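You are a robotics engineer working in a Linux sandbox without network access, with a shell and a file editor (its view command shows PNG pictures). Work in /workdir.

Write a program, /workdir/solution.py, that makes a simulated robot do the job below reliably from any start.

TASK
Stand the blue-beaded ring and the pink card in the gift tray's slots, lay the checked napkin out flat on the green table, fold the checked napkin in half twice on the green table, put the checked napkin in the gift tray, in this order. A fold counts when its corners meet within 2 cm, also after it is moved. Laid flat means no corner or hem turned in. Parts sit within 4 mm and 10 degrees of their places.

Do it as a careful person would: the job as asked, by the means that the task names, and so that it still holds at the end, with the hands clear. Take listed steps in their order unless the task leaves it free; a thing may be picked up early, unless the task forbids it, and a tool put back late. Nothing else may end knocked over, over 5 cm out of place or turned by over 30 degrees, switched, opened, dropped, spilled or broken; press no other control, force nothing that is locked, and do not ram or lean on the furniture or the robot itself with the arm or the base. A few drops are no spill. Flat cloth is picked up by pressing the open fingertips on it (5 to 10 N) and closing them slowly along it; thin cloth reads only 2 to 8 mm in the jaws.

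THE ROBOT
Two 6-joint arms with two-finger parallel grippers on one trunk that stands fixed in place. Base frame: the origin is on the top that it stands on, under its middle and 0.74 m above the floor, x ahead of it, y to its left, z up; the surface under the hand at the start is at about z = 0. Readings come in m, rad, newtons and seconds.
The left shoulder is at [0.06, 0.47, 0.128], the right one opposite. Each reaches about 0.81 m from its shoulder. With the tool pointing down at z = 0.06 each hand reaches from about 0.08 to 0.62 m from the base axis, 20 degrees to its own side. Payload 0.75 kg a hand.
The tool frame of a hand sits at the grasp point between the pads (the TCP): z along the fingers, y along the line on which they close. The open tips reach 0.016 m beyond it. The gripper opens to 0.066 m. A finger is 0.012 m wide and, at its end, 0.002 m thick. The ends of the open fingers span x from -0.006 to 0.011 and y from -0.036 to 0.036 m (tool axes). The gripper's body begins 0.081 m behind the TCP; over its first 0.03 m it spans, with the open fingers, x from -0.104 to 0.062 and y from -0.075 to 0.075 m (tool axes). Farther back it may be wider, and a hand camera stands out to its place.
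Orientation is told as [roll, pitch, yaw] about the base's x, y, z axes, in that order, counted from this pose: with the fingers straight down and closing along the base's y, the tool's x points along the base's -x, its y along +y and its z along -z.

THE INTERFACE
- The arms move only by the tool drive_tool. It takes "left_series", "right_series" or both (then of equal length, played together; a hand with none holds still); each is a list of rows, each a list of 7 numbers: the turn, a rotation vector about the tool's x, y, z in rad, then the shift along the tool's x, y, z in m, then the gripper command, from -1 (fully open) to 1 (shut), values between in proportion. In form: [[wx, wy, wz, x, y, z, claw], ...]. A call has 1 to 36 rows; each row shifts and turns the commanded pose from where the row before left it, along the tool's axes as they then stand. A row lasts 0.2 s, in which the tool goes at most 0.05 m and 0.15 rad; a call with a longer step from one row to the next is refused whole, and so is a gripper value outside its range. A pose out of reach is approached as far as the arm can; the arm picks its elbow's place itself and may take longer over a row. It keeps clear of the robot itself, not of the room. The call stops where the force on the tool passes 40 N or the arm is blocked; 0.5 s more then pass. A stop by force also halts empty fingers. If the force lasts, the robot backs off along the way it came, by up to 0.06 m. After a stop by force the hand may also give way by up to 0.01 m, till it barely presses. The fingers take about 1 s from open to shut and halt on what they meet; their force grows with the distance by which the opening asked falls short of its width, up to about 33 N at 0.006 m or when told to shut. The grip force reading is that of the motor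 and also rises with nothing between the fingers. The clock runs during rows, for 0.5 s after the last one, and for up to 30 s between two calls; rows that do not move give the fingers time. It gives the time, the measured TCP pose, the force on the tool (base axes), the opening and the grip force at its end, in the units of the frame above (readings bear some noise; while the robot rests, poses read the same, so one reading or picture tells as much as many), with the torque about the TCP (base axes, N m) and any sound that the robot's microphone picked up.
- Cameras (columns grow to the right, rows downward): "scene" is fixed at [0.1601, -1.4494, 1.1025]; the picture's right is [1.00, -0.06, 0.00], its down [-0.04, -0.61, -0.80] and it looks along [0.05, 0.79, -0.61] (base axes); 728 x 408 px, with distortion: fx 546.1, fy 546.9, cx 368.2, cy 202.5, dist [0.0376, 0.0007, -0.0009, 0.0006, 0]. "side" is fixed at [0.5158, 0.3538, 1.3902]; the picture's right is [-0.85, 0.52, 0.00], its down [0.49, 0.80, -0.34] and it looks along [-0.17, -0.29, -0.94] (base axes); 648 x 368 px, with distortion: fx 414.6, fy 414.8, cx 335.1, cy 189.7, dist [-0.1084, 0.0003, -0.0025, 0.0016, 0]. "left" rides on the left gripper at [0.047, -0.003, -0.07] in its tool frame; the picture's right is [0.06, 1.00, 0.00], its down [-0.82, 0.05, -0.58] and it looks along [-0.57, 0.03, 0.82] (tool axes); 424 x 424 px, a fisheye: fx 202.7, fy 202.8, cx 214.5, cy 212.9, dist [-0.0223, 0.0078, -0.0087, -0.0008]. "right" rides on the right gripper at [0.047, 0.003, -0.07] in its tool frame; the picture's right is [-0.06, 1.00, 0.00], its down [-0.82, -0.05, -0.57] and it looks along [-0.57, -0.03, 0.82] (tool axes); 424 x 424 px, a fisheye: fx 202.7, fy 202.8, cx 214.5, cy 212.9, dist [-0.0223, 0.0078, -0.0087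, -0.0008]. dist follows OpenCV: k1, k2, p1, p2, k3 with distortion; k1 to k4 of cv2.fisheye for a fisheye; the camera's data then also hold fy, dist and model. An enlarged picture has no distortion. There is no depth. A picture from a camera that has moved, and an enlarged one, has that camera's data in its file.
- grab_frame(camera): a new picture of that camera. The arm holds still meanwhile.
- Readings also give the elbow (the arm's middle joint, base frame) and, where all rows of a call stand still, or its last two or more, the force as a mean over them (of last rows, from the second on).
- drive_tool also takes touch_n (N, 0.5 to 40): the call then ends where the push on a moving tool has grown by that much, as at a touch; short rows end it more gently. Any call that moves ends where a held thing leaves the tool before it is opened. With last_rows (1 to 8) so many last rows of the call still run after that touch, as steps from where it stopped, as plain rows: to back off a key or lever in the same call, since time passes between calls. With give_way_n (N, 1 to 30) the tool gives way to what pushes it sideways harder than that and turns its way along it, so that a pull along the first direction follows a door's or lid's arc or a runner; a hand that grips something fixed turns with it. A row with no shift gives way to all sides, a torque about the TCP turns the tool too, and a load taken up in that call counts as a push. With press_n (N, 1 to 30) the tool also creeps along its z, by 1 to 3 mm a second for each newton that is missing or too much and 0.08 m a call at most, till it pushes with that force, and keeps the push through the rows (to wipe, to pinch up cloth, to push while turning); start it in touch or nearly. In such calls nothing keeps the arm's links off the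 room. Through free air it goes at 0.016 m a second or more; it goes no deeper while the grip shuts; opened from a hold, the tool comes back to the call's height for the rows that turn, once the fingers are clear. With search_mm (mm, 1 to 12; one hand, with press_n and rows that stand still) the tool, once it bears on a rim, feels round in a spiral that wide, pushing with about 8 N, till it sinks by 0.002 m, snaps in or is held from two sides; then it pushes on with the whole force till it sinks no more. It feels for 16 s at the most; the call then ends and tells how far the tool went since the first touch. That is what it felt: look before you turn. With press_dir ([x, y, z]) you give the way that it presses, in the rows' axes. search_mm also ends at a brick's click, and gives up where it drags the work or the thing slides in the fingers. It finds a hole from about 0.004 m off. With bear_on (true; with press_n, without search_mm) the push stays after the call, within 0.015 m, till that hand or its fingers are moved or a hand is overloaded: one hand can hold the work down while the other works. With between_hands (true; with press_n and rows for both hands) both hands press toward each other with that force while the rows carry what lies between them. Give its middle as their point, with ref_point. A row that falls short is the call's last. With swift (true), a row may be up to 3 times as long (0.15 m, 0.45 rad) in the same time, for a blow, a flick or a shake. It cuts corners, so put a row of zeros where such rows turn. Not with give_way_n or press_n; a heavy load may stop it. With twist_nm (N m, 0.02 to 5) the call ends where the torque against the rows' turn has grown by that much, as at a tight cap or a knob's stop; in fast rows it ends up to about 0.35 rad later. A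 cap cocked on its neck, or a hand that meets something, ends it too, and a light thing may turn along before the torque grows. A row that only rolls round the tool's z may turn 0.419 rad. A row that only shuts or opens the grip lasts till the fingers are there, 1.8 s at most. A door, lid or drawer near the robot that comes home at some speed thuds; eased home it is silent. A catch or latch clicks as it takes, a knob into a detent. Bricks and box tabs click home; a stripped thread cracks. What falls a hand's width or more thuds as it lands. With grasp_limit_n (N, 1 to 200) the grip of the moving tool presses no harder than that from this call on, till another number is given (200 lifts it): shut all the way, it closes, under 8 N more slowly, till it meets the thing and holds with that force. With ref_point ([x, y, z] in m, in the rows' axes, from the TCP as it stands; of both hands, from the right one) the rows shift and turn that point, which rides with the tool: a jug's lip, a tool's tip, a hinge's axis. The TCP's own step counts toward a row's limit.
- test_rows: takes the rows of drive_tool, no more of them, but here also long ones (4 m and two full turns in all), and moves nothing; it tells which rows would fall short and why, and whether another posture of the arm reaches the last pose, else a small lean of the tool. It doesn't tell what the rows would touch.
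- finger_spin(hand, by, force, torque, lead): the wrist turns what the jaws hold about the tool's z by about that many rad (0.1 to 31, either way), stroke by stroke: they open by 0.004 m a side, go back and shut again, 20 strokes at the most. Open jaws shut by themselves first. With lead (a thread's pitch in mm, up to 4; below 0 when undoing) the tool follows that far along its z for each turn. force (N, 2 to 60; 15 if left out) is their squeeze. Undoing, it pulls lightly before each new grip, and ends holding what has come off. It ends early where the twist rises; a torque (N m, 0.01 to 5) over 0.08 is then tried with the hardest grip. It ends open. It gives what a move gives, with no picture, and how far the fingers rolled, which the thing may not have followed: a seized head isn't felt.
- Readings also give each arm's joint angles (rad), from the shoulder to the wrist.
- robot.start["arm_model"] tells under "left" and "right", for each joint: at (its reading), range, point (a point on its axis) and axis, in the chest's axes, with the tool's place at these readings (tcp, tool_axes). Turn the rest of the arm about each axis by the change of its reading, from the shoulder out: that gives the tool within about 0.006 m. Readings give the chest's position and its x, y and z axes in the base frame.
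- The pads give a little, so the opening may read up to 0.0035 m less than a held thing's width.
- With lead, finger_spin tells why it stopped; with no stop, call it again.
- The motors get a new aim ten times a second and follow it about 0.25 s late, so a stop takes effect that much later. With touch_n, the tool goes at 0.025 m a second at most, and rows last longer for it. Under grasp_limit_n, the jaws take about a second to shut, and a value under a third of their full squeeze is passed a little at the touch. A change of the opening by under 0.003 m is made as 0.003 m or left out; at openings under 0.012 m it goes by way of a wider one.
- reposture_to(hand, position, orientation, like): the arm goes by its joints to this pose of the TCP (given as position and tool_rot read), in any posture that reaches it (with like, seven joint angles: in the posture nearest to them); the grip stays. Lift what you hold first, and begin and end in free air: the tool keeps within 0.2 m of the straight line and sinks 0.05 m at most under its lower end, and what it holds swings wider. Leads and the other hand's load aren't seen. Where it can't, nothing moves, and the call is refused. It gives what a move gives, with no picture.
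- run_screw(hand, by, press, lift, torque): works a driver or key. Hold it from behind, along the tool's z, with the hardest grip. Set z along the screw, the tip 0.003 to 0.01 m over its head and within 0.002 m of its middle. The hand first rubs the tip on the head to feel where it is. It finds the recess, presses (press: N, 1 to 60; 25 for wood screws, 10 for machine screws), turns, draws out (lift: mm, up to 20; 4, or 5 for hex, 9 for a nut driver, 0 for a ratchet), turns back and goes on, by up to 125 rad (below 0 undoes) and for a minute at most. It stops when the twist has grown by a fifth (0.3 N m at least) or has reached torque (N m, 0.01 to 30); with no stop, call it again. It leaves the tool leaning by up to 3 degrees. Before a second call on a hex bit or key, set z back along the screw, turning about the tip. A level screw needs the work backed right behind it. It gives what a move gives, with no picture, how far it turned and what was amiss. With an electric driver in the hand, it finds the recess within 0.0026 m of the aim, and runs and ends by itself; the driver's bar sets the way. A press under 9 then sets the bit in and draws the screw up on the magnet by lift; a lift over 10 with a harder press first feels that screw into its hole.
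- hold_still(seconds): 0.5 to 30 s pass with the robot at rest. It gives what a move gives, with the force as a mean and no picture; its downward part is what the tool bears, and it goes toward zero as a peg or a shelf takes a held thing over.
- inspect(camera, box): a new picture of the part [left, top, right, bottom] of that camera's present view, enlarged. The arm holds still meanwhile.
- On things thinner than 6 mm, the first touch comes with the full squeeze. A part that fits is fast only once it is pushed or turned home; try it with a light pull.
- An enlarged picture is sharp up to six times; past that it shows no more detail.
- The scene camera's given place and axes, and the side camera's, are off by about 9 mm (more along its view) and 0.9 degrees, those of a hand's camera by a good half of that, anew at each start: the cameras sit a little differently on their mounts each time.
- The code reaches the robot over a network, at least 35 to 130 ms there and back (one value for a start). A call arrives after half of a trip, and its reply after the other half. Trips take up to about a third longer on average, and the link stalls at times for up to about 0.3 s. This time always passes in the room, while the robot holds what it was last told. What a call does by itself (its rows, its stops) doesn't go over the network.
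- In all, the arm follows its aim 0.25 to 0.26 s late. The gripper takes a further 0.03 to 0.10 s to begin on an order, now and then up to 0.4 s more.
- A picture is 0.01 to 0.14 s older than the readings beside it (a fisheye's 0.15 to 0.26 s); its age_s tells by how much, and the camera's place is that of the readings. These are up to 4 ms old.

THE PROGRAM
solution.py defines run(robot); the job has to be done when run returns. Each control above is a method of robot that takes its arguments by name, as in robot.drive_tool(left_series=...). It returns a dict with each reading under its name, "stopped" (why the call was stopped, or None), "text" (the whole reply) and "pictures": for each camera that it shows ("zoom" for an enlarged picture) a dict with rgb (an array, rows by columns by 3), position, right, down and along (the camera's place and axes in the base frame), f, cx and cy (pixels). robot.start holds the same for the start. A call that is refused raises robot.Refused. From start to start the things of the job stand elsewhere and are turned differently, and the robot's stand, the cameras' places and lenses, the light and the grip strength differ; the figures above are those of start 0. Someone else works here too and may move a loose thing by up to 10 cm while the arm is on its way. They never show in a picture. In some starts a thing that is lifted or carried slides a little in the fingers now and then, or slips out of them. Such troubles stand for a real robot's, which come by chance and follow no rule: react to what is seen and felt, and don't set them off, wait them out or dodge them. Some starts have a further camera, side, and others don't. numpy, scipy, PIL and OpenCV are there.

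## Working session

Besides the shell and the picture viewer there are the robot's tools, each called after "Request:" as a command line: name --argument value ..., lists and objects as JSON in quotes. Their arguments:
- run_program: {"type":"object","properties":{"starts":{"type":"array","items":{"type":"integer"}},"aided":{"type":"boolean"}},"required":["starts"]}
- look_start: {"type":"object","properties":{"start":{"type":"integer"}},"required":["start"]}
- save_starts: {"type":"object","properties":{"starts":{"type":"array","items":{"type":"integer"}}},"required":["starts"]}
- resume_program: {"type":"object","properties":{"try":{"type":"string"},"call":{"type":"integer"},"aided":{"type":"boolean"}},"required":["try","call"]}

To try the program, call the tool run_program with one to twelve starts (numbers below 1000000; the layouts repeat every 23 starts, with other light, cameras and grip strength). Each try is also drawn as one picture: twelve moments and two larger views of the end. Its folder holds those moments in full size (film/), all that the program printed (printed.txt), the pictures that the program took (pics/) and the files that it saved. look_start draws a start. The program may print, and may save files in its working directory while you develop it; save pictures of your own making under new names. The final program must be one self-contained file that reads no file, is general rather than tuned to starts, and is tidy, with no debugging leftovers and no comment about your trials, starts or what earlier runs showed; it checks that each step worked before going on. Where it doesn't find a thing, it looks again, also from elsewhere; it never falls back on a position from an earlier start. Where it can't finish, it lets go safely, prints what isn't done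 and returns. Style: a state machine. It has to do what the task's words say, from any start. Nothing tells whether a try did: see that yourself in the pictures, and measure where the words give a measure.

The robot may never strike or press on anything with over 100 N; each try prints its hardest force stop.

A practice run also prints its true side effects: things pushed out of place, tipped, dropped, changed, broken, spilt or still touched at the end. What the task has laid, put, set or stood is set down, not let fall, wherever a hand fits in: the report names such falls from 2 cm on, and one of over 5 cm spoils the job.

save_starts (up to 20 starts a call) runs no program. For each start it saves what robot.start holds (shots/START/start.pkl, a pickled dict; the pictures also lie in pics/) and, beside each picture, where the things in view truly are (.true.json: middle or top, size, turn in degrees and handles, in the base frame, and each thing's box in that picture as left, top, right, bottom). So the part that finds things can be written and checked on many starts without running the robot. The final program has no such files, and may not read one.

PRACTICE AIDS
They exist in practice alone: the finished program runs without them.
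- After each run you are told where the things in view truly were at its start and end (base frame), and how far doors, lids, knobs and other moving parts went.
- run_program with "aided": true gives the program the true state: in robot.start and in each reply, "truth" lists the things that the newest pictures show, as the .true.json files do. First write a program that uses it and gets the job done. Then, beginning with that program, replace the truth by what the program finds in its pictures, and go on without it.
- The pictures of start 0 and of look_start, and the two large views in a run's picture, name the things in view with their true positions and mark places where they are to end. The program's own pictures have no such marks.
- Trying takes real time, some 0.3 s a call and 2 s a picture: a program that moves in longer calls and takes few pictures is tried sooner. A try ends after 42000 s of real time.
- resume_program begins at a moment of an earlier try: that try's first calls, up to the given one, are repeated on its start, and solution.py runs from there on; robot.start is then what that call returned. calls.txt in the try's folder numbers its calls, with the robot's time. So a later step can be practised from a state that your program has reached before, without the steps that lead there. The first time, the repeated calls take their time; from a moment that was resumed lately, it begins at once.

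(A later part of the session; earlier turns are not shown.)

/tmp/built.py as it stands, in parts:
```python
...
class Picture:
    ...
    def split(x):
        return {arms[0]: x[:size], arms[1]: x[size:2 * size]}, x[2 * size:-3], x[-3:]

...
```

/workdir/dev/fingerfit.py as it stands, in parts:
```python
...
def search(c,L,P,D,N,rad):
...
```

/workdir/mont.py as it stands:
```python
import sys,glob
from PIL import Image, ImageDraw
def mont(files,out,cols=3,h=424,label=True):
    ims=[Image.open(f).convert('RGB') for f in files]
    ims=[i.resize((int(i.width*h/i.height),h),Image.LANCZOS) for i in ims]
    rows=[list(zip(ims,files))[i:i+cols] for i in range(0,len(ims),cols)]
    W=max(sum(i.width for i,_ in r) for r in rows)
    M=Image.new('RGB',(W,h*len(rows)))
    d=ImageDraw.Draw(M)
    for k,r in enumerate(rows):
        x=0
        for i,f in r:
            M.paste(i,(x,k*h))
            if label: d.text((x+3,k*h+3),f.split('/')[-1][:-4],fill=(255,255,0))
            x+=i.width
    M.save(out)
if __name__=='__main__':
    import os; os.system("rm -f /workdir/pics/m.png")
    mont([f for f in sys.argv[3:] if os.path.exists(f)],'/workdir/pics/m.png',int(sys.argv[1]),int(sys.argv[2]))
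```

```bash
cd /workdir; for s in 39 43 44 36 41 23; do echo "##### $s"; grep -E "NAP| hem | trail |span|: | at |FAIL|variant|Not done" runs/032_start$s/out.txt | grep -v "^  *[0-9]:\|hang\|laid\| fit \| at \[" | cut -c1-150; done
```

```text
##### 39
variant {'overshoot': 0.0}
stand_back: the stand is not back in its place
   at put_back:229<stand_back:123
stand_back: the stand is not back in its place
   at put_back:229<stand_back:123
stand_back: the stand is not back in its place
   at put_back:229<stand_back:123
stand_back: the stand is not back in its place
   at put_back:229<stand_back:123
stand_back: the stand is not back in its place
   at put_back:229<stand_back:123
RIGID FAILED 2
 160 NAP area 0.0295 dev 28 sides [168 178 137 240] folds (None, None) | open 0.24 top 65
 160 trail ['left'] [318 365]
 173 NAP area 0.0573 dev 34 sides [260 434 109 280] folds (None, None) | open 0.47 top 40
 173 hem 1.1 [367 -76] [312  87]
 183 span 0.172 -> 0.186 [0.0023, 0.0018]
 195 NAP area 0.0930 dev 14 sides [344 328 327 237] folds (None, None) | open 0.77 top 29
 195 hem 1.79 [179 -91] [ 483 -109]
 203 span 0.305 -> 0.307 [0.002, 0.0016]
 216 NAP area 0.1154 dev 10 sides [335 339 340 343] folds (0, None) | open 0.98 top 30
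 216 hem 2.25 [ 165 -123] [ 482 -127]
 224 span 0.317 -> 0.319 [0.0016, 0.002]
 237 NAP area 0.1049 dev 12 sides [336 308 342 310] folds (None, None) | open 0.89 top 30
 237 hem 1.95 [ 225 -135] [ 508 -135]
 246 span 0.283 -> 0.286 [0.002, 0.0018]
 260 NAP area 0.1116 dev 17 sides [326 346 337 322] folds (None, None) | open 0.94 top 34
 260 hem 2.17 [490 157] [169 145]
 267 span 0.322 -> 0.324 [0.0016, 0.0018]
 280 NAP area 0.1050 dev 12 sides [316 343 306 330] folds (None, None) | open 0.88 top 32
 280 hem 1.48 [232 148] [ 225 -153]
 288 span 0.301 -> 0.303 [0.002, 0.0023]
 300 NAP area 0.0979 dev 13 sides [325 347 261 324] folds (None, None) | open 0.81 top 41
 300 hem 1.88 [ 185 -147] [241 146]
 312 span 0.298 -> 0.339 [0.0047, 0.0016]
 325 NAP area 0.0970 dev 12 sides [338 308 336 265] folds (None, None) | open 0.81 top 30
 325 hem 1.76 [388 155] [ 426 -132]
 335 span 0.289 -> 0.307 [0.0018, 0.0018]
flatten: the hands can't lay the napkin down there
   at descent:236<run:253<spread:284<flatten:161
 345 NAP area 0.0255 dev 34 sides [ 60 326  87 344] folds (None, None) | open 0.23 top 40 pairs 11 26 [ 298 -145   13] [ 299 -144    2] [286 187   3] 
 345 trail ['left'] [ 267 -126]
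 358 NAP area 0.0352 dev 38 sides [152 473 305  99] folds (None, None) | open 0.31 top 35
   at put_back:229
while letting go: the stand is not back in its place
Not done: lay the napkin out flat; fold the napkin twice; put the napkin in the tray; put the stand back.
##### 43
variant {'overshoot': 0.02}
card: the full stand is not where it was
   at take:248<bring:319<card:113
 171 NAP area 0.0322 dev 27 sides [170 198 253 123] folds (None, None) | open 0.26 top 74
 171 trail ['left'] [552 433]
 187 NAP area 0.0428 dev 30 sides [205 287 144 339] folds (None, None) | open 0.37 top 44
 187 hem 1.29 [562 236] [319 115]
 198 span 0.271 -> 0.316 [0.0017, 0.002]
 209 NAP area 0.0833 dev 19 sides [314 351 307 206] folds (None, None) | open 0.69 top 30
 209 hem 2.2 [450 -89] [370 179]
 218 span 0.280 -> 0.298 [0.002, 0.002]
flatten: the hands can't lay the napkin down there
   at descent:236<run:253<spread:284<flatten:161
 228 NAP area 0.0323 dev 18 sides [273 103 349 131] folds (None, None) | open 0.28 top 53
 228 trail ['left'] [ 308 -145]
 244 NAP area 0.0473 dev 19 sides [211 391 149 221] folds (None, None) | open 0.40 top 45
 244 hem 1.18 [420 -16] [354 104]
 253 span 0.137 -> 0.153 [0.0017, 0.002]
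 264 NAP area 0.0928 dev 13 sides [343 331 353 213] folds (None, None) | open 0.77 top 28
 264 hem 2.29 [153 -57] [471 -85]
 272 span 0.319 -> 0.321 [0.0017, 0.0017]
 284 NAP area 0.1077 dev 18 sides [302 346 323 338] folds (None, None) | open 0.89 top 30
 284 hem 2.09 [472 109] [175 137]
 294 span 0.298 -> 0.317 [0.002, 0.002]
 306 NAP area 0.1156 dev 14 sides [345 319 346 351] folds (None, None) | open 0.97 top 17
 306 hem 2.37 [482 138] [159 130]
 314 span 0.323 -> 0.325 [0.0017, 0.002]
 326 NAP area 0.1051 dev 7 sides [341 303 344 310] folds (None, None) | open 0.86 top 33
 326 hem 2.03 [487 145] [203 139]
 335 span 0.283 -> 0.287 [0.0017, 0.0031]
 346 NAP area 0.1110 dev 22 sides [339 299 349 354] folds (None, None) | open 0.93 top 23
 346 hem 2.06 [475 110] [159 119]
 353 span 0.316 -> 0.318 [0.002, 0.0024]
 365 NAP area 0.1134 dev 20 sides [347 330 337 332] folds (None, None) | open 0.93 top 23
Not done: lay the napkin out flat; fold the napkin twice; put the napkin in the tray.
##### 44
variant {'overshoot': 0.0, 'stretch': 0.5}
 142 NAP area 0.0405 dev 48 sides [189 225 159 272] folds (None, None) | open 0.25 top 67
 142 trail ['left'] [344 362]
 159 NAP area 0.0329 dev 23 sides [245 153 196 243] folds (None, None) | open 0.28 top 47
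 159 trail ['left'] [560 255]
 176 NAP area 0.0317 dev 27 sides [146 316 143 186] folds (None, None) | open 0.28 top 36
 176 trail ['left'] [576 240]
 193 NAP area 0.0314 dev 30 sides [179 300 143 146] folds (None, None) | open 0.27 top 48
 193 trail ['left'] [598 257]
 210 NAP area 0.0391 dev 44 sides [313 450 329  65] folds (None, None) | open 0.33 top 59
 210 hem 1.52 [359 157] [557 231]
 221 span 0.212 -> 0.241 [0.003, 0.0012]
 235 NAP area 0.0737 dev 27 sides [278 368 214 260] folds (None, None) | open 0.62 top 46
 235 hem 2.04 [158 -90] [457 -47]
flatten: a pinch came up empty
   at pinch:96<spread:283<flatten:161
 253 NAP area 0.0754 dev 28 sides [274 376 233 249] folds (None, None) | open 0.63 top 45
 253 hem 1.32 [156 -91] [462 -48]
 263 span 0.309 -> 0.324 [0.0015, 0.0021]
 277 NAP area 0.1084 dev 9 sides [293 335 343 348] folds (None, None) | open 0.91 top 24
 277 hem 2.21 [480 131] [162 141]
 287 span 0.319 -> 0.333 [0.0018, 0.0024]
 299 NAP area 0.1057 dev 9 sides [348 302 339 312] folds (None, None) | open 0.87 top 13
 299 hem 2.04 [505 141] [216 145]
 309 span 0.289 -> 0.300 [0.0018, 0.0015]
 321 NAP area 0.1160 dev 15 sides [335 340 349 339] folds (None, None) | open 0.97 top 12
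 321 hem 1.91 [468 134] [162 123]
 331 span 0.307 -> 0.318 [0.0021, 0.0018]
 345 NAP area 0.1167 dev 17 sides [344 337 342 342] folds (None, None) | open 0.97 top 13
Not done: lay the napkin out flat; fold the napkin twice; put the napkin in the tray.
##### 36
variant {'overshoot': 0.0}
 111 NAP area 0.0282 dev 26 sides [165 165 129 236] folds (None, None) | open 0.21 top 74
 111 trail ['left'] [339 319]
 128 NAP area 0.0461 dev 22 sides [135 327 150 357] folds (None, None) | open 0.40 top 36
 128 trail ['left'] [341  26]
 145 NAP area 0.0545 dev 31 sides [229 261 216 353] folds (None, None) | open 0.46 top 34
 145 hem 1.21 [417 -16] [342 135]
 156 span 0.168 -> 0.196 [0.002, 0.002]
 169 NAP area 0.0806 dev 18 sides [315 268 354 215] folds (None, None) | open 0.68 top 22
 169 hem 1.7 [ 466 -131] [507  96]
 179 span 0.231 -> 0.242 [0.0017, 0.002]
flatten: the hands can't lay the napkin down there
   at descent:236<run:253<spread:284<flatten:161
 186 NAP area 0.0270 dev 14 sides [255 100 304 103] folds (None, None) | open 0.24 top 45 pairs 39 42 [ 304 -118    3] [ 263 -126    1] [285 164   8] 
 186 trail ['left'] [ 308 -104]
 202 NAP area 0.0366 dev 13 sides [126 335 126 269] folds (None, None) | open 0.33 top 42
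 202 hem 1.01 [358 135] [523 240]
 212 span 0.196 -> 0.212 [0.0037, 0.0031]
 225 NAP area 0.0624 dev 19 sides [179 324 218 308] folds (None, None) | open 0.52 top 25
 225 hem 1.59 [299 -99] [335 164]
 235 span 0.265 -> 0.285 [0.0017, 0.002]
flatten: the hands can't lay the napkin down there
   at descent:236<run:253<spread:284<flatten:161
 245 NAP area 0.0324 dev 14 sides [116 355 101 288] folds (None, None) | open 0.28 top 36
 245 trail ['left'] [307 121]
 261 NAP area 0.0492 dev 35 sides [175 494 181 257] folds (None, None) | open 0.43 top 33
 261 hem 0.81 [319 -53] [311  97]
   !! 269 ['stopped in row 6 (left hand): the held thing left the tool; the commanded pose is now the measured one']
flatten: stopped in row 6 (left hand): the held thing left the tool; the commanded pose is now the measured one
   at play:110<run:129<follow:133<run:250<spread:284<flatten:161
 281 NAP area 0.0482 dev 40 sides [161 416 198 246] folds (None, None) | open 0.42 top 44
 281 trail ['left'] [546 238]
 297 NAP area 0.0433 dev 28 sides [215 249 137 501] folds (None, None) | open 0.37 top 49
Not done: lay the napkin out flat; fold the napkin twice; put the napkin in the tray.
##### 41
variant {'overshoot': 0.02}
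ring: the ring is not where it was
   at take:248<bring:319<<genexpr>:95<ring:95
ring: no free way for the arms
   at travel:182<take:244<bring:319<<genexpr>:90<ring:90
card: the card is not in its slot
   at card:118
card: the card is nowhere to be seen
   at find:139<locate:208<card:110
card: the card is nowhere to be seen
   at find:139<locate:208<card:110
card: the card is nowhere to be seen
   at find:139<locate:208<card:110
card: the card is nowhere to be seen
   at find:139<locate:208<card:110
card: the card is nowhere to be seen
   at find:139<locate:208<card:110
card: the card is nowhere to be seen
   at find:139<locate:208<card:110
card: the card is nowhere to be seen
   at find:139<locate:208<card:110
card: the card is nowhere to be seen
   at find:139<locate:208<card:110
RIGID FAILED 1
 353 NAP area 0.0330 dev 28 sides [213 167 112 254] folds (None, None) | open 0.29 top 63
 353 trail ['left'] [480 264]
 369 NAP area 0.0434 dev 28 sides [207 445 209 155] folds (None, None) | open 0.37 top 51
 369 trail ['left'] [376  13]
   !! 376 ['stopped in row 5 (left hand): the held thing left the tool; the commanded pose is now the measured one']
flatten: stopped in row 5 (left hand): the held thing left the tool; the commanded pose is now the measured one
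   at play:110<run:129<follow:133<move:136<pinch:93<flatten:166
 382 NAP area 0.0426 dev 30 sides [199 427 222 141] folds (None, None) | open 0.36 top 50
 382 trail ['left'] [574 225]
 398 NAP area 0.0376 dev 47 sides [111 465 275 214] folds (None, None) | open 0.32 top 52
 398 trail ['left'] [589 246]
 414 NAP area 0.0352 dev 36 sides [175 438  56 317] folds (None, None) | open 0.30 top 45
 414 trail ['left'] [582 229]
 431 NAP area 0.0468 dev 41 sides [242 469 100 264] folds (None, None) | open 0.39 top 34
 431 hem 1.02 [598 233] [336 127]
 444 span 0.282 -> 0.341 [0.0019, 0.0018]
 456 NAP area 0.0750 dev 21 sides [166 333 332 327] folds (None, None) | open 0.63 top 38
 456 hem 2.06 [ 304 -179] [422  89]
 467 span 0.293 -> 0.327 [0.0019, 0.0019]
 477 NAP area 0.1139 dev 5 sides [342 348 342 317] folds (None, None) | open 0.96 top 30
 477 hem 2.17 [ 515 -159] [518 162]
 485 span 0.321 -> 0.323 [0.0019, 0.0018]
 496 NAP area 0.1140 dev 5 sides [323 342 347 337] folds (0, None) | open 0.95 top 28
 496 hem 2.39 [ 215 -121] [ 535 -139]
 503 span 0.321 -> 0.323 [0.0018, 0.0018]
 515 NAP area 0.1155 dev 7 sides [335 337 342 344] folds (0, 0) | open 0.96 top 29
 523 span 0.312 -> 0.314 [0.0022, 0.0018]
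 533 NAP area 0.0550 dev 62 sides [341 104 367 196] folds (None, None) | open 0.49 top 33 pairs 17 23 [ 376 -175    1] [ 363 -186    1] [383 150  14] 
 533 hem 1.61 [358 151] [ 350 -155]
 541 span 0.305 -> 0.307 [0.0016, 0.0018]
   at find:139<locate:208<put_back:224
while letting go: the stand is nowhere to be seen
Not done: lay the napkin out flat; fold the napkin twice; put the napkin in the tray; put the stand back.
##### 23
variant {'overshoot': 0.0, 'stretch': 0.5}
 135 NAP area 0.0296 dev 29 sides [165 202 103 245] folds (None, None) | open 0.25 top 68
 135 trail ['left'] [473 370]
 152 NAP area 0.0558 dev 48 sides [162 225 296 397] folds (None, None) | open 0.48 top 47
 152 hem 1.08 [297 155] [575 253]
 165 span 0.295 -> 0.353 [0.0021, 0.0016]
 178 NAP area 0.0663 dev 19 sides [101 344 357 312] folds (None, None) | open 0.55 top 41
 178 hem 1.05 [ 243 -115] [189  -4]
 188 span 0.123 -> 0.153 [0.0026, 0.0021]
 201 NAP area 0.0735 dev 20 sides [232 361 246 277] folds (None, None) | open 0.62 top 43
 201 hem 2.38 [160 -61] [479 -31]
 211 span 0.321 -> 0.335 [0.0018, 0.0018]
 223 NAP area 0.1098 dev 24 sides [338 342 301 342] folds (None, None) | open 0.91 top 28
 223 hem 2.21 [490 121] [189 122]
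 234 span 0.301 -> 0.328 [0.0018, 0.0018]
 248 NAP area 0.1141 dev 13 sides [334 339 330 345] folds (None, None) | open 0.95 top 17
 248 hem 2.3 [ 460 -158] [458 159]
 258 span 0.316 -> 0.333 [0.0021, 0.0021]
 269 NAP area 0.1110 dev 10 sides [303 345 336 348] folds (None, None) | open 0.93 top 19
 269 hem 2.39 [ 214 -150] [226 176]
 279 span 0.326 -> 0.337 [0.0018, 0.0018]
 291 NAP area 0.1202 dev 3 sides [348 345 345 346] folds (0, 0) | open 1.00 top 7
 299 span 0.321 -> 0.323 [0.0021, 0.0021]
 309 NAP area 0.0609 dev 4 sides [350 174 348 174] folds (1, 1) | open 0.51 top 15 pairs 6 8 [ 391 -169    2] [ 387 -164    1] [384 174   7] [379 176 
 317 span 0.138 -> 0.140 [0.0021, 0.0018]
 327 NAP area 0.0392 dev 27 sides [198 177 282 188] folds (None, None) | open 0.33 top 36
 327 trail ['left'] [366 -21]
 344 NAP area 0.0332 dev 23 sides [132 345 152 202] folds (None, None) | open 0.28 top 55
 344 trail ['left'] [416  29]
Not done: lay the napkin out flat; fold the napkin twice; put the napkin in the tray.
```

```bash
cd /workdir && cat > dev/sum.py <<'E'
import sys,re,glob
for f in sorted(glob.glob('/workdir/runs/%s_start*/out.txt'%sys.argv[1]),key=lambda f:int(re.search(r'start(\d+)',f).group(1))):
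    s=re.search(r'start(\d+)',f).group(1)
    if sys.argv[2:] and s not in sys.argv[2:]: continue
    out=[]; last=None; rep=0
    for l in open(f):
        l=l.strip(); m=None
        if l.startswith('variant'): out.append(l[8:])
        elif m:=re.match(r'(\d+) NAP area (\S+) dev (\d+) sides \[(.*?)\] folds (.*?) \| open (\S+) top (\d+)(?: (pairs \d+ \d+|worst \d+))?',l):
            o=float(m[6]); sd=sorted(map(int,m[4].split()))
            out.append('\n   %s:%d%%'%(m[1],o*100)+(' d%s s%d-%d t%s'%(m[3],sd[0],sd[-1],m[7]) if o>0.85 or m[8] else '')+(' '+m[8] if m[8] else '')+('' if m[5] in('(None, None)','None') else ' F'+m[5].replace(' ','')))
        elif m:=re.match(r'\d+ hem (\S+)',l): out.append('H'+m[1])
        elif re.match(r'\d+ trail',l): out.append('T')
        elif m:=re.match(r'\d+ span 0\.(\d+) -> 0\.(\d+)',l): out.append(m[1]+'>'+m[2])
        elif re.match(r'[a-z_ ]+: ',l) or l.startswith(('FAIL','RIGID','Not done','All done')):
            l=l.replace('; the commanded pose is now the measured one','')[:70]
            if l!=last: out.append('['+l+']')
            last=l
    print('##',s,' '.join(out).replace(' \n   ',' | '))
E
python dev/sum.py 032 27 30 32 34 37 45
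```

```text
## 27 {'overshoot': 0.0} [card: no free way to carry the full stand] [while letting go: no free way to carry the full stand] [while letting go: no way through [[0.26, 0.36, 0.12]]] [clear_table: no way through [[0.18, 0.29, 0.05]]] [while letting go: no way through [[0.18, 0.29, 0.05]]] | 166:22% T | 183:31% T | 200:30% T | 217:35% T | 233:26% T | 250:30% T | 267:34% H0.87 [flatten: a pinch came up empty] | 283:36% T | 299:35% H0.86 282>342 | 324:56% H1.46 248>262 | 346:71% [Not done: lay the napkin out flat; fold the napkin twice; put the napk]
## 30 {'overshoot': 0.02} [card: the grasp of the full stand missed] [card: the card's slot is not where it was] [card: the card is not in its slot] [card: the card is nowhere to be seen] [RIGID FAILED 1] [inspect_napkin: no free way for the arms] [while letting go: no free way for the arms] [Not done: stand the card in its slot; lay the napkin out flat; fold th]
## 32 {'overshoot': 0.0, 'stretch': 0.5} | 123:23% T | 139:44% H1.02 121>125 | 159:78% H1.8 283>336 | 185:92% d26 s307-347 t30 H2.2 [flatten: a pinch came up empty] [while letting go: no way through [[0.18, -0.14, 0.04]]] | 203:92% d23 s312-340 t28 H2.19 312>325 | 224:88% d5 s306-344 t23 H1.95 288>301 | 246:82% H1.93 280>296 | 268:90% d13 s305-349 t17 H1.75 300>306 | 289:87% d12 s263-351 t30 H1.77 295>298 [flatten: the hands can't lay the napkin down there] | 308:34% H1.73 317>376 | 333:47% [Not done: lay the napkin out flat; fold the napkin twice; put the napk]
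## 34 {'overshoot': 0.0} | 143:21% T | 159:32% H0.9 159>203 | 183:65% H1.47 213>230 | 204:69% H2.14 318>320 | 225:98% d7 s340-352 t13 F(0,0) 320>322 | 243:49% d9 s162-350 t29 pairs 7 16 F(1,1) 134>136 | 260:32% H1.01 119>138 | 280:63% H1.25 293>298 | 301:88% d13 s311-346 t20 H1.78 288>306 | 323:93% d13 s331-347 t15 H1.79 311>313 | 344:86% d5 s296-350 t18 H1.8 276>293 [Not done: lay the napkin out flat; fold the napkin twice; put the napk]
## 37 {'overshoot': 0.02} | 137:21% T | 154:35% T [flatten: a pinch came up empty] | 166:36% T | 183:33% H1.15 271>330 | 208:52% T | 225:38% H0.76 131>136 | 246:73% H2.33 316>318 | 268:98% d11 s339-345 t9 F(0,None) H2.12 311>313 | 290:92% d22 s318-346 t29 H2.13 306>308 | 311:87% d14 s283-341 t30 H2.01 288>308 | 334:96% d14 s328-351 t19 [Not done: lay the napkin out flat; fold the napkin twice; put the napk]
## 45 {'overshoot': 0.0, 'stretch': 0.5} | 151:22% T [flatten: stopped in row 4 (left hand): the held thing left the tool] | 164:23% T | 181:27% T | 198:32% H1.48 225>231 | 218:41% H1.01 227>253 [flatten: the hands can't lay the napkin down there] | 239:22% T | 256:28% T | 272:34% H1.45 278>297 | 295:78% H1.93 287>291 | 316:88% d7 s311-341 t26 H1.65 280>283 | 337:83% [Not done: lay the napkin out flat; fold the napkin twice; put the napk]
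```

```bash
cd /workdir && ls runs/032_start44/v | tr '\n' ' ' | tail -c 900; python mont.py 4 380 runs/032_start44/v/{277,299,321,345}_top.png runs/032_start43/v/{306,326,346,365}_top.png runs/032_start37/v/{268,290,311,334}_top.png
```

```text
082_fit.pkl 082_fullstand_left.png 085_fit.pkl 085_fullstand_left.png 088_fit.pkl 088_fullstand_left.png 094_card_right.png 094_fit.pkl 096_card_right.png 096_fit.pkl 099_card_right.png 099_fit.pkl 101_fit.pkl 101_slot_right.png 117_card_right.png 117_fit.pkl 119_fit.pkl 119_stand_left.png 121_fit.pkl 121_stand_left.png 124_fit.pkl 124_stand_left.png 126_fit.pkl 126_stand_left.png 133_fit.pkl 133_stand_left.png 140_block_left.png 140_fit.pkl 142_top.pkl 142_top.png 159_top.pkl 159_top.png 176_top.pkl 176_top.png 193_top.pkl 193_top.png 210_top.pkl 210_top.png 222_taut_scene.png 225_laid_scene.png 235_top.pkl 235_top.png 253_top.pkl 253_top.png 264_taut_scene.png 267_laid_scene.png 277_top.pkl 277_top.png 288_taut_scene.png 291_laid_scene.png 299_top.pkl 299_top.png 310_taut_scene.png 313_laid_scene.png 321_top.pkl 321_top.png 332_taut_scene.png 335_laid_scene.png 345_top.pkl 345_top.png 
```

View /workdir/pics/m.png

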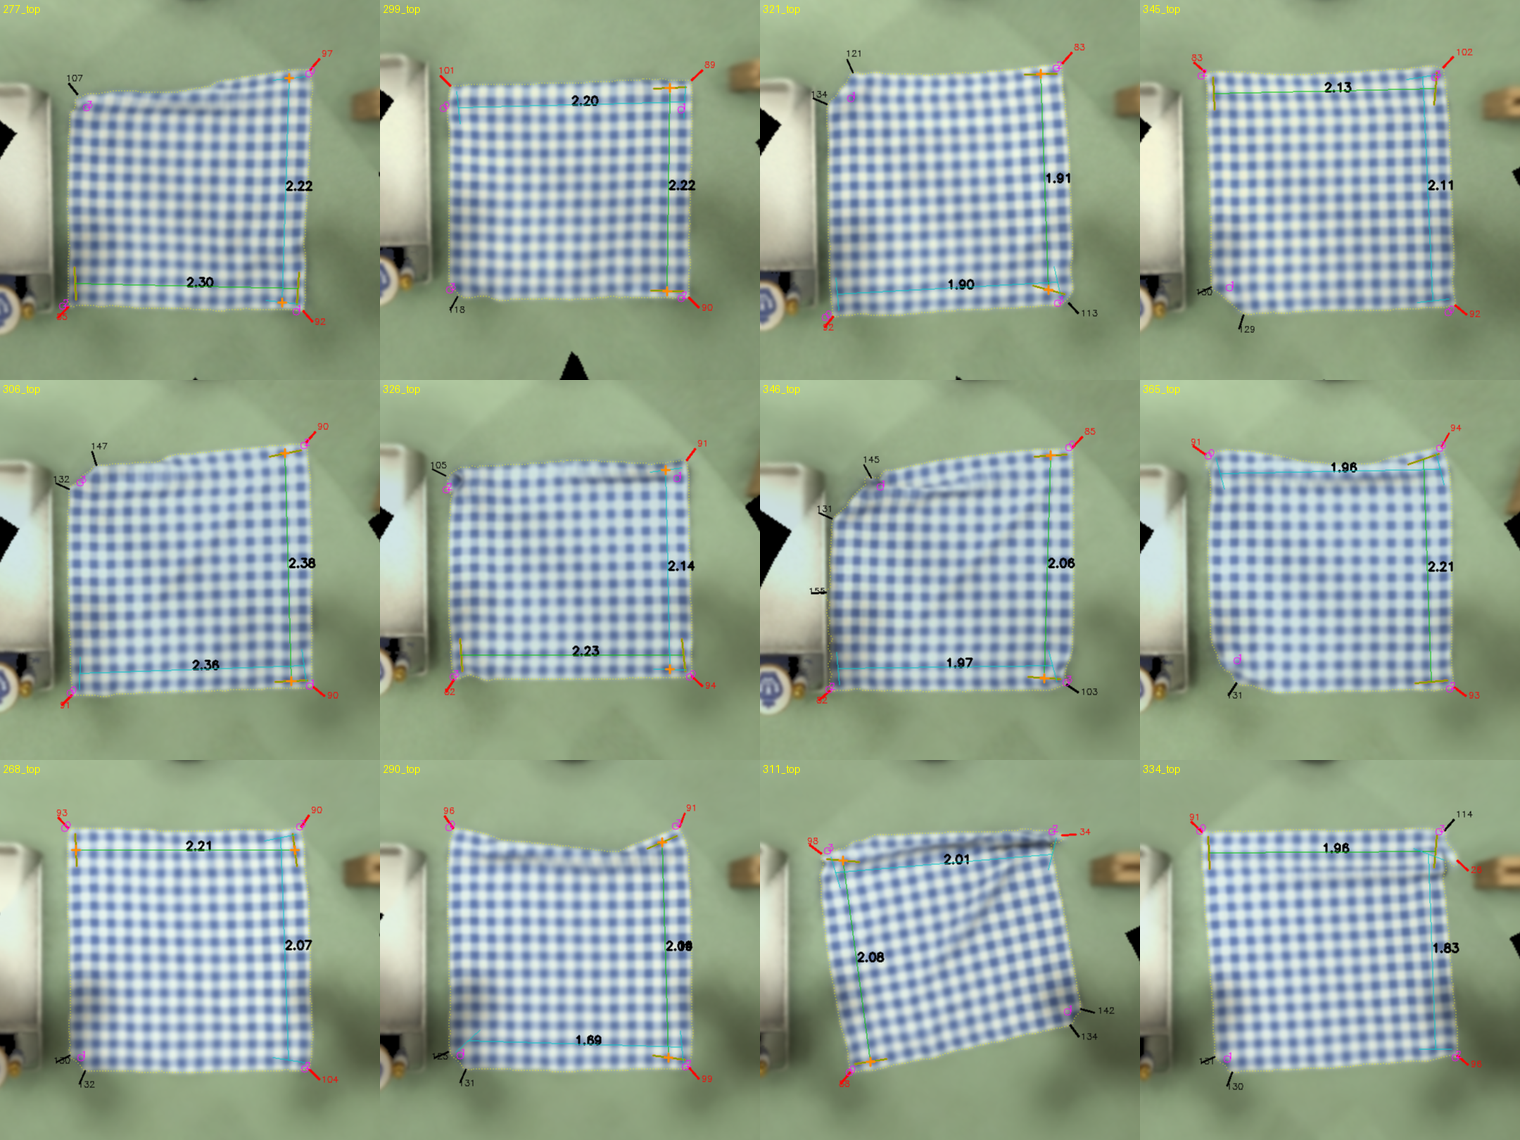

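```bash
cd /workdir && grep -E "hang|laid|NAP|^  *[0-9]:" runs/032_start37/out.txt | tail -18 | cut -c1-150 | sed 's/  */ /g'; python mont.py 4 330 runs/032_start37/v/{2[5-9],3[0-3]}*_{taut,laid}_scene.png
```

```text
 238 laid open 0.68 top 23 3:[199 -95 1] 0:[ 507 -131 8] 1:[501 139 12] 2:[236 31 1]
 246 NAP area 0.0887 dev 8 sides [233 333 299 335] folds (None, None) | open 0.73 top 20
 hang 1:[ 432 -151 105] 0:[ 437 -159 362] 2:[429 174 100] 3:[427 161 369] back [1. 0. 0.]
 260 laid open 0.85 top 29 0:[ 212 -166 1] 1:[ 477 -146 1] 2:[495 171 5] 3:[208 167 1]
 268 NAP area 0.1176 dev 11 sides [339 345 344 343] folds (0, None) | open 0.98 top 9
 0:[ 147 -169 1] 1:[ 473 -146 1] 2:[489 172 3] 3:[146 164 1]
 hang 1:[ 439 -162 116] 0:[ 444 -158 361] 2:[456 158 95] 3:[440 155 363] back [1. 0. 0.]
 281 laid open 0.84 top 25 0:[ 209 -172 1] 1:[ 475 -156 1] 2:[494 163 4] 3:[208 159 1]
 290 NAP area 0.1124 dev 22 sides [341 331 346 318] folds (None, None) | open 0.92 top 29
 0:[ 146 -169 1] 1:[ 469 -153 1] 2:[485 166 3] 3:[143 152 1]
 hang 0:[ 421 -163 93] 3:[ 438 -153 372] 2:[441 159 379] 1:[427 157 112] back [1. 0. 0.]
 302 laid open 0.83 top 29 3:[ 222 -163 1] 0:[ 496 -173 1] 1:[473 150 1] 2:[228 169 4]
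 311 NAP area 0.1041 dev 14 sides [338 333 341 283] folds (None, None) | open 0.87 top 30
 3:[ 180 -146 1] 0:[ 495 -115 1] 1:[409 195 1] 2:[153 173 2]
 hang 0:[ 432 -159 366] 1:[ 433 -139 114] 2:[431 184 100] 3:[428 172 369] back [1. 0. 0.]
 325 laid open 0.81 top 35 0:[ 212 -161 0] 1:[ 473 -128 1] 2:[482 194 1] 3:[209 172 13]
 334 NAP area 0.1162 dev 14 sides [351 345 340 328] folds (None, None) | open 0.96 top 19
 0:[ 147 -162 1] 1:[ 472 -124 1] 2:[470 201 1] 3:[148 178 8]
```

View /workdir/pics/m.png

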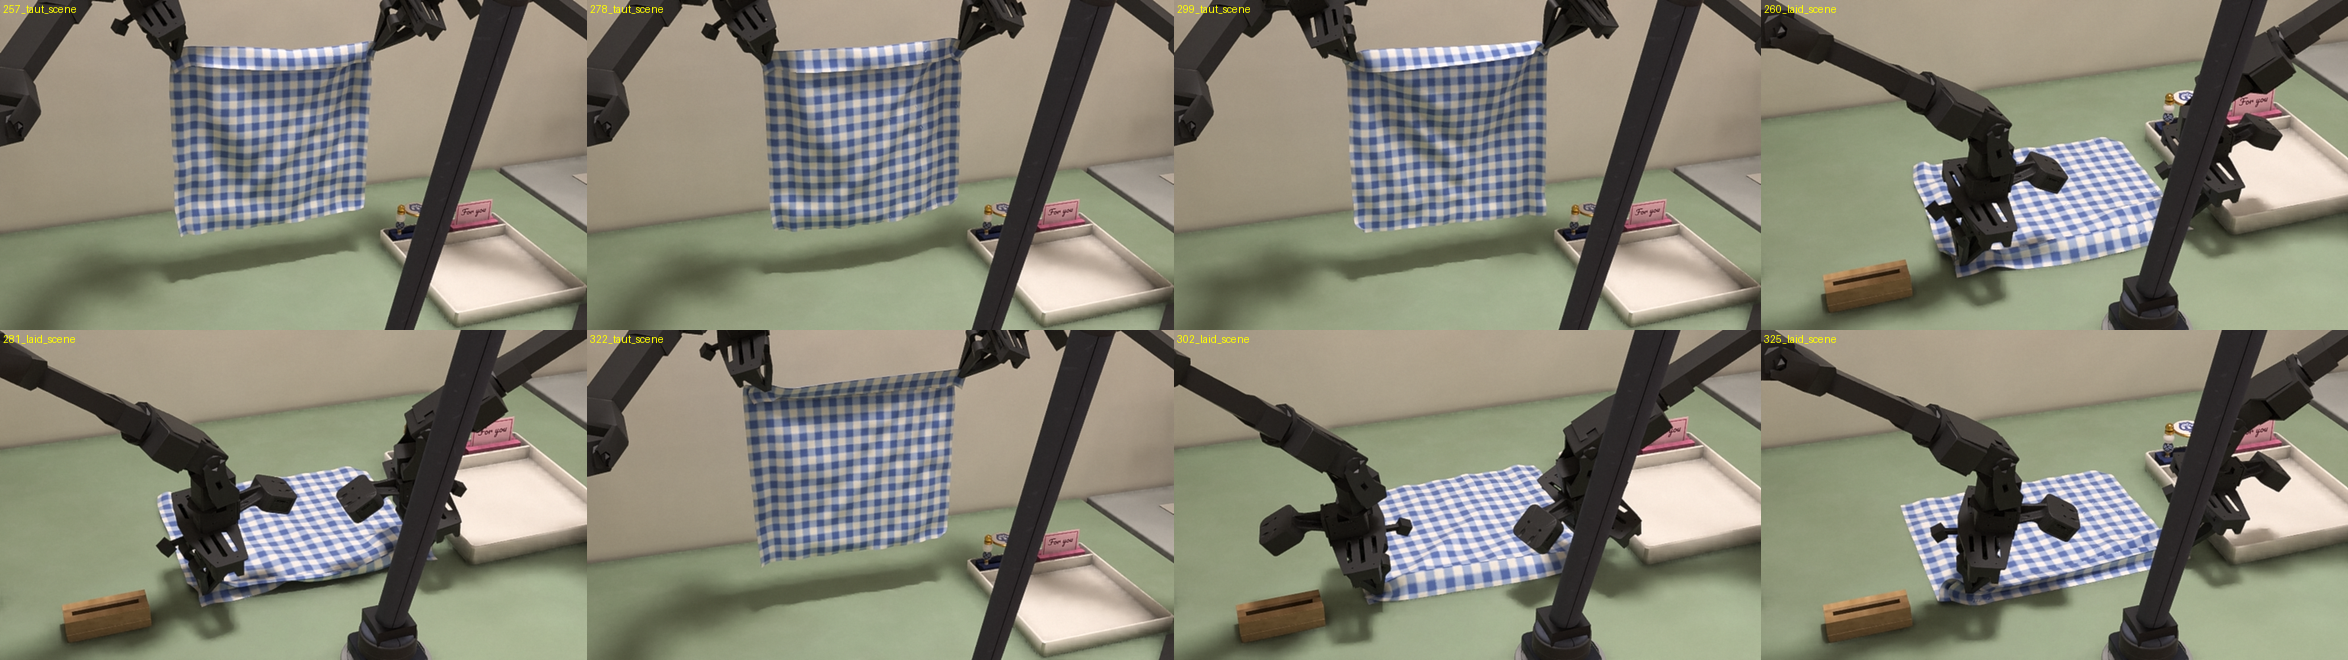

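```bash
cd /workdir && for s in 39 43 44 36 41 23 27 30 32 34 37 45; do d=runs/032_start$s; echo $s $(ls -l --time-style=+%H:%M $d/v/*_fit.pkl | head -1 | awk '{print $6}') $(ls -l --time-style=+%H:%M $d/v/*_top.pkl 2>/dev/null| awk '{print $6}' | tr '\n' ' ') ; done; grep "== inspect" runs/032_start37/out.txt | tr '\n' ' '; ls runs/032_start37; tail -3 runs/032_start37/calls.txt | cut -c1-200
```

```text
39 22:33 22:53 22:58 23:04 23:10 23:16 23:23 23:31 23:40 23:47 23:51 23:54
43 22:33 22:45 22:49 22:54 22:58 23:02 23:08 23:13 23:19 23:26 23:35 23:42
44 22:33 22:44 22:48 22:53 22:58 23:02 23:09 23:12 23:17 23:24 23:33 23:41
36 22:33 22:40 22:45 22:49 22:55 23:00 23:06 23:13 23:17 23:21 23:26 23:32
41 22:33 23:18 23:22 23:24 23:30 23:37 23:43 23:48 23:52 23:55 23:59 00:04
23 22:33 22:43 22:47 22:53 23:00 23:06 23:12 23:16 23:21 23:26 23:34 23:40
27 22:33 22:45 22:50 22:55 22:59 23:04 23:09 23:15 23:18 23:22 23:32 23:40
30 22:33
32 22:33 22:41 22:45 22:51 22:58 23:02 23:08 23:14 23:19 23:26 23:32 23:43
34 22:33 22:43 22:47 22:54 23:00 23:06 23:09 23:14 23:19 23:25 23:35 23:43
37 22:32 22:43 22:49 22:51 22:56 23:03 23:09 23:14 23:20 23:27 23:36 23:44
45 22:32 22:42 22:44 22:49 22:53 22:59 23:05 23:09 23:13 23:19 23:24 23:33
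134 t249 == inspect_napkin 148 t286 == inspect_napkin 163 t311 == inspect_napkin 177 t347 == inspect_napkin 205 t398 == inspect_napkin 219 t442 == inspect_napkin 243 t487 == inspect_napkin 265 t533 == inspect_napkin 287 t575 == inspect_napkin 308 t618 == inspect_napkin 331 t667 == inspect_napkin c000.pkl
c033.pkl
c048.pkl
c072.pkl
c087.pkl
c111.pkl
c127.pkl
c137.pkl
c154.pkl
c166.pkl
c183.pkl
c208.pkl
c225.pkl
c246.pkl
c268.pkl
c290.pkl
c311.pkl
calls.txt
film
film.png
out.txt
pics
printed.txt
solution.py
v
333 672.5 s grab_frame
334 672.7 s grab_frame
335 676.7 s drive_tool
```

```bash
cd /workdir && python mont.py 6 300 runs/032_start39/v/{216,237,260,280}_top.png runs/032_start41/v/{477,496,515}_top.png runs/032_start23/v/{223,248,269,291}_top.png runs/032_start32/v/{185,224,246,268,289}_top.png runs/032_start34/v/{225,301,323,344}_top.png runs/032_start45/v/{295,316,337}_top.png
```

```text
(no output)
```

View /workdir/pics/m.png

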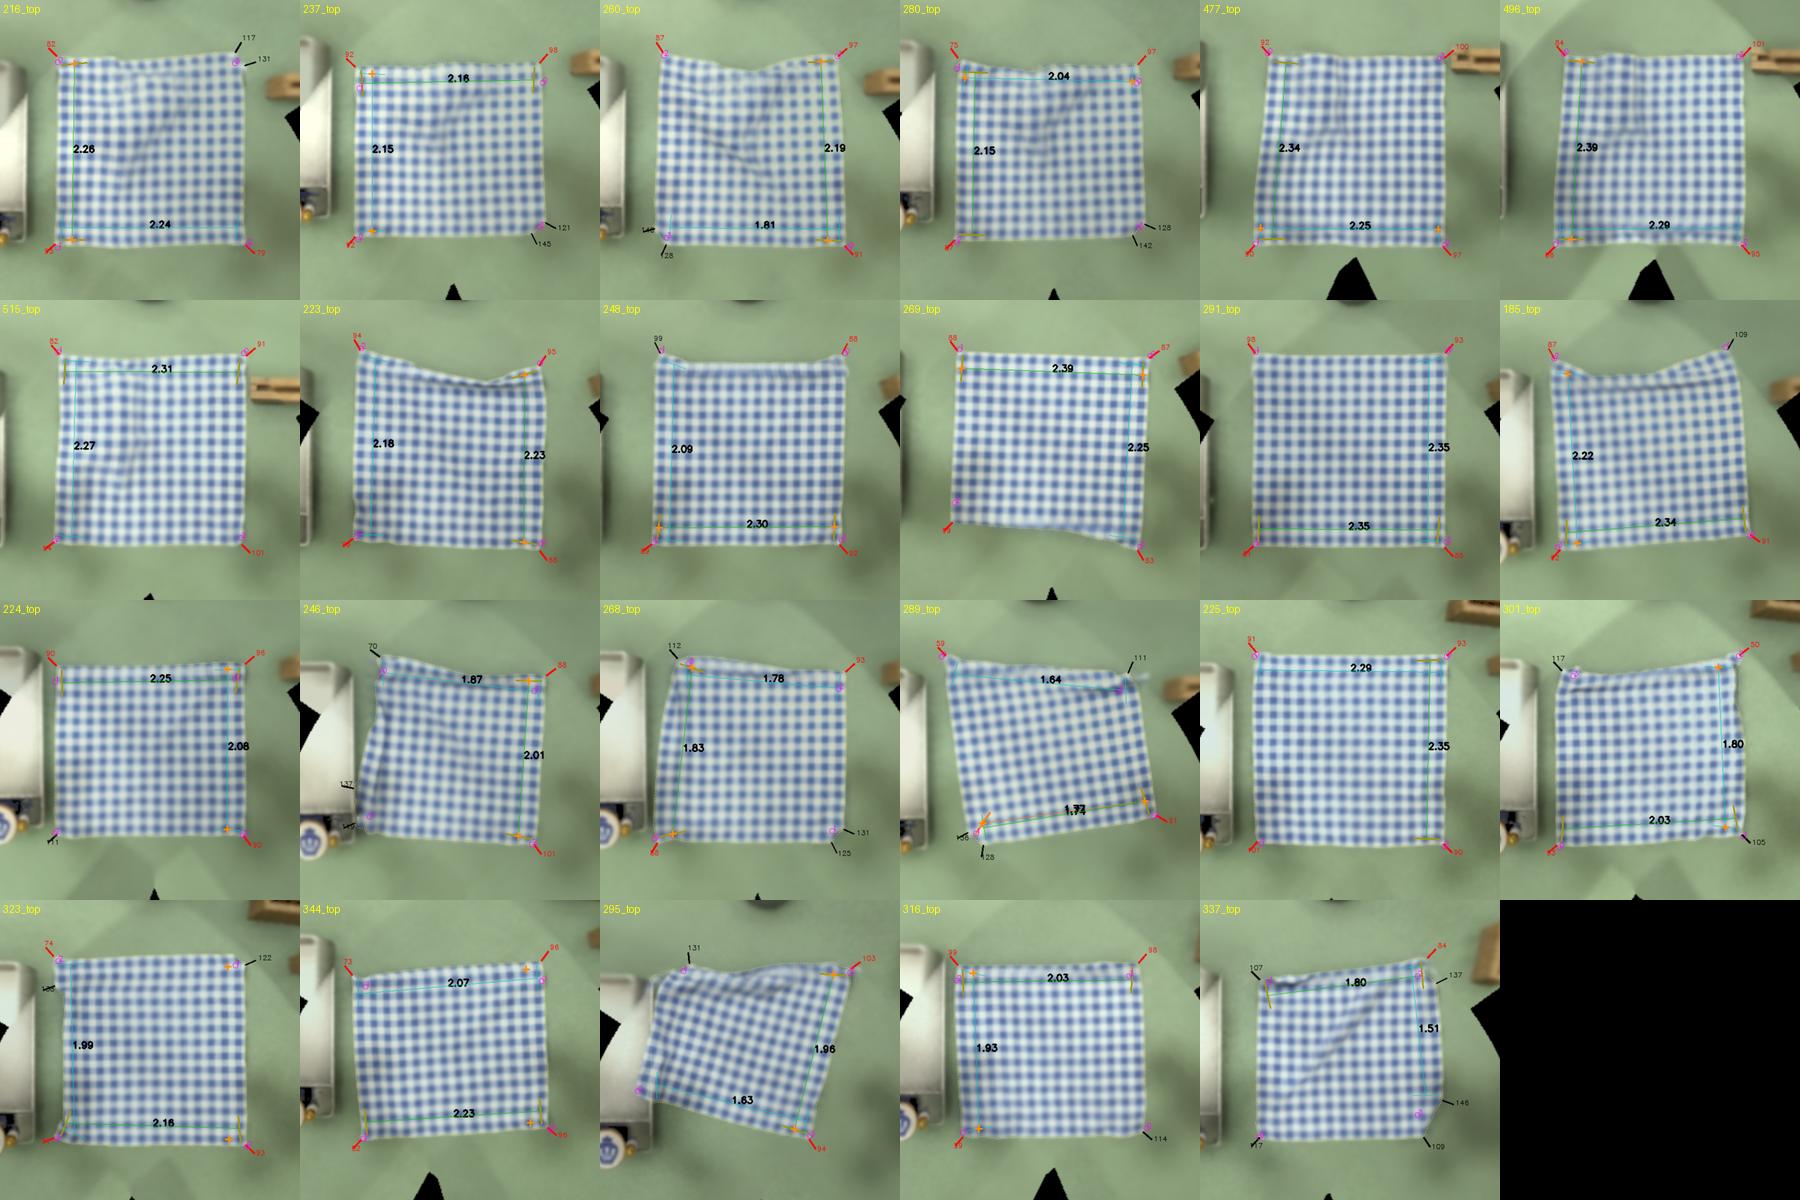

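```bash
cd /workdir && sed -n '/== second_fold/,/== flatten/p' runs/032_start23/out.txt | cut -c1-170; sed -n '/== second_fold/,/== flatten/p' runs/032_start34/out.txt | cut -c1-170; python mont.py 5 330 runs/032_start23/v/{30[0-9]_[lt]a*,309_top.png,31*_taut*,32*_laid*,327_top.png} runs/032_start34/v/{243_top.png,25*_taut*,25*_laid*,260_top.png}
```

```text
309 t583 == second_fold
 316 pinch [[0.4, 0.9, -2.3], [-2.3, 1.6, 1.2]] [0.0021, 0.0018] [0.0021, 0.0018]
 317 span 0.138 -> 0.140 [0.0021, 0.0018]
     hang 1:[240  52   1] 2:[385  93  59] 3:[376 101  54] 0:[294 127   1] back [0. 1. 0.]
 320 laid open 0.30 top 39 1:[256  90   1] 2:[402 110   1] 3:[381 130   9] 0:[220 187   1]
324 t616 == inspect_napkin
 327 NAP area 0.0392 dev 27 sides [198 177 282 188] folds (None, None) | open 0.33 top 36
327 t624 == flatten
243 t451 == second_fold
 249 pinch [[-0.8, -0.2, -1.2], [-0.9, 0.8, 2.5]] [0.0019, 0.0038] [0.0019, 0.0022]
 250 span 0.134 -> 0.136 [0.0019, 0.0022]
     hang 0:[301  68   1] 1:[383  68  55] 2:[392 115  54] 3:[278 121   1] back [0. 1. 0.]
 253 laid open 0.30 top 42 0:[320 122   1] 1:[407 100   5] 2:[399 125   7] 3:[279 193   8]
257 t484 == inspect_napkin
 260 NAP area 0.0380 dev 51 sides [183 154 253 251] folds (None, None) | open 0.32 top 41
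260 t491 == flatten
```

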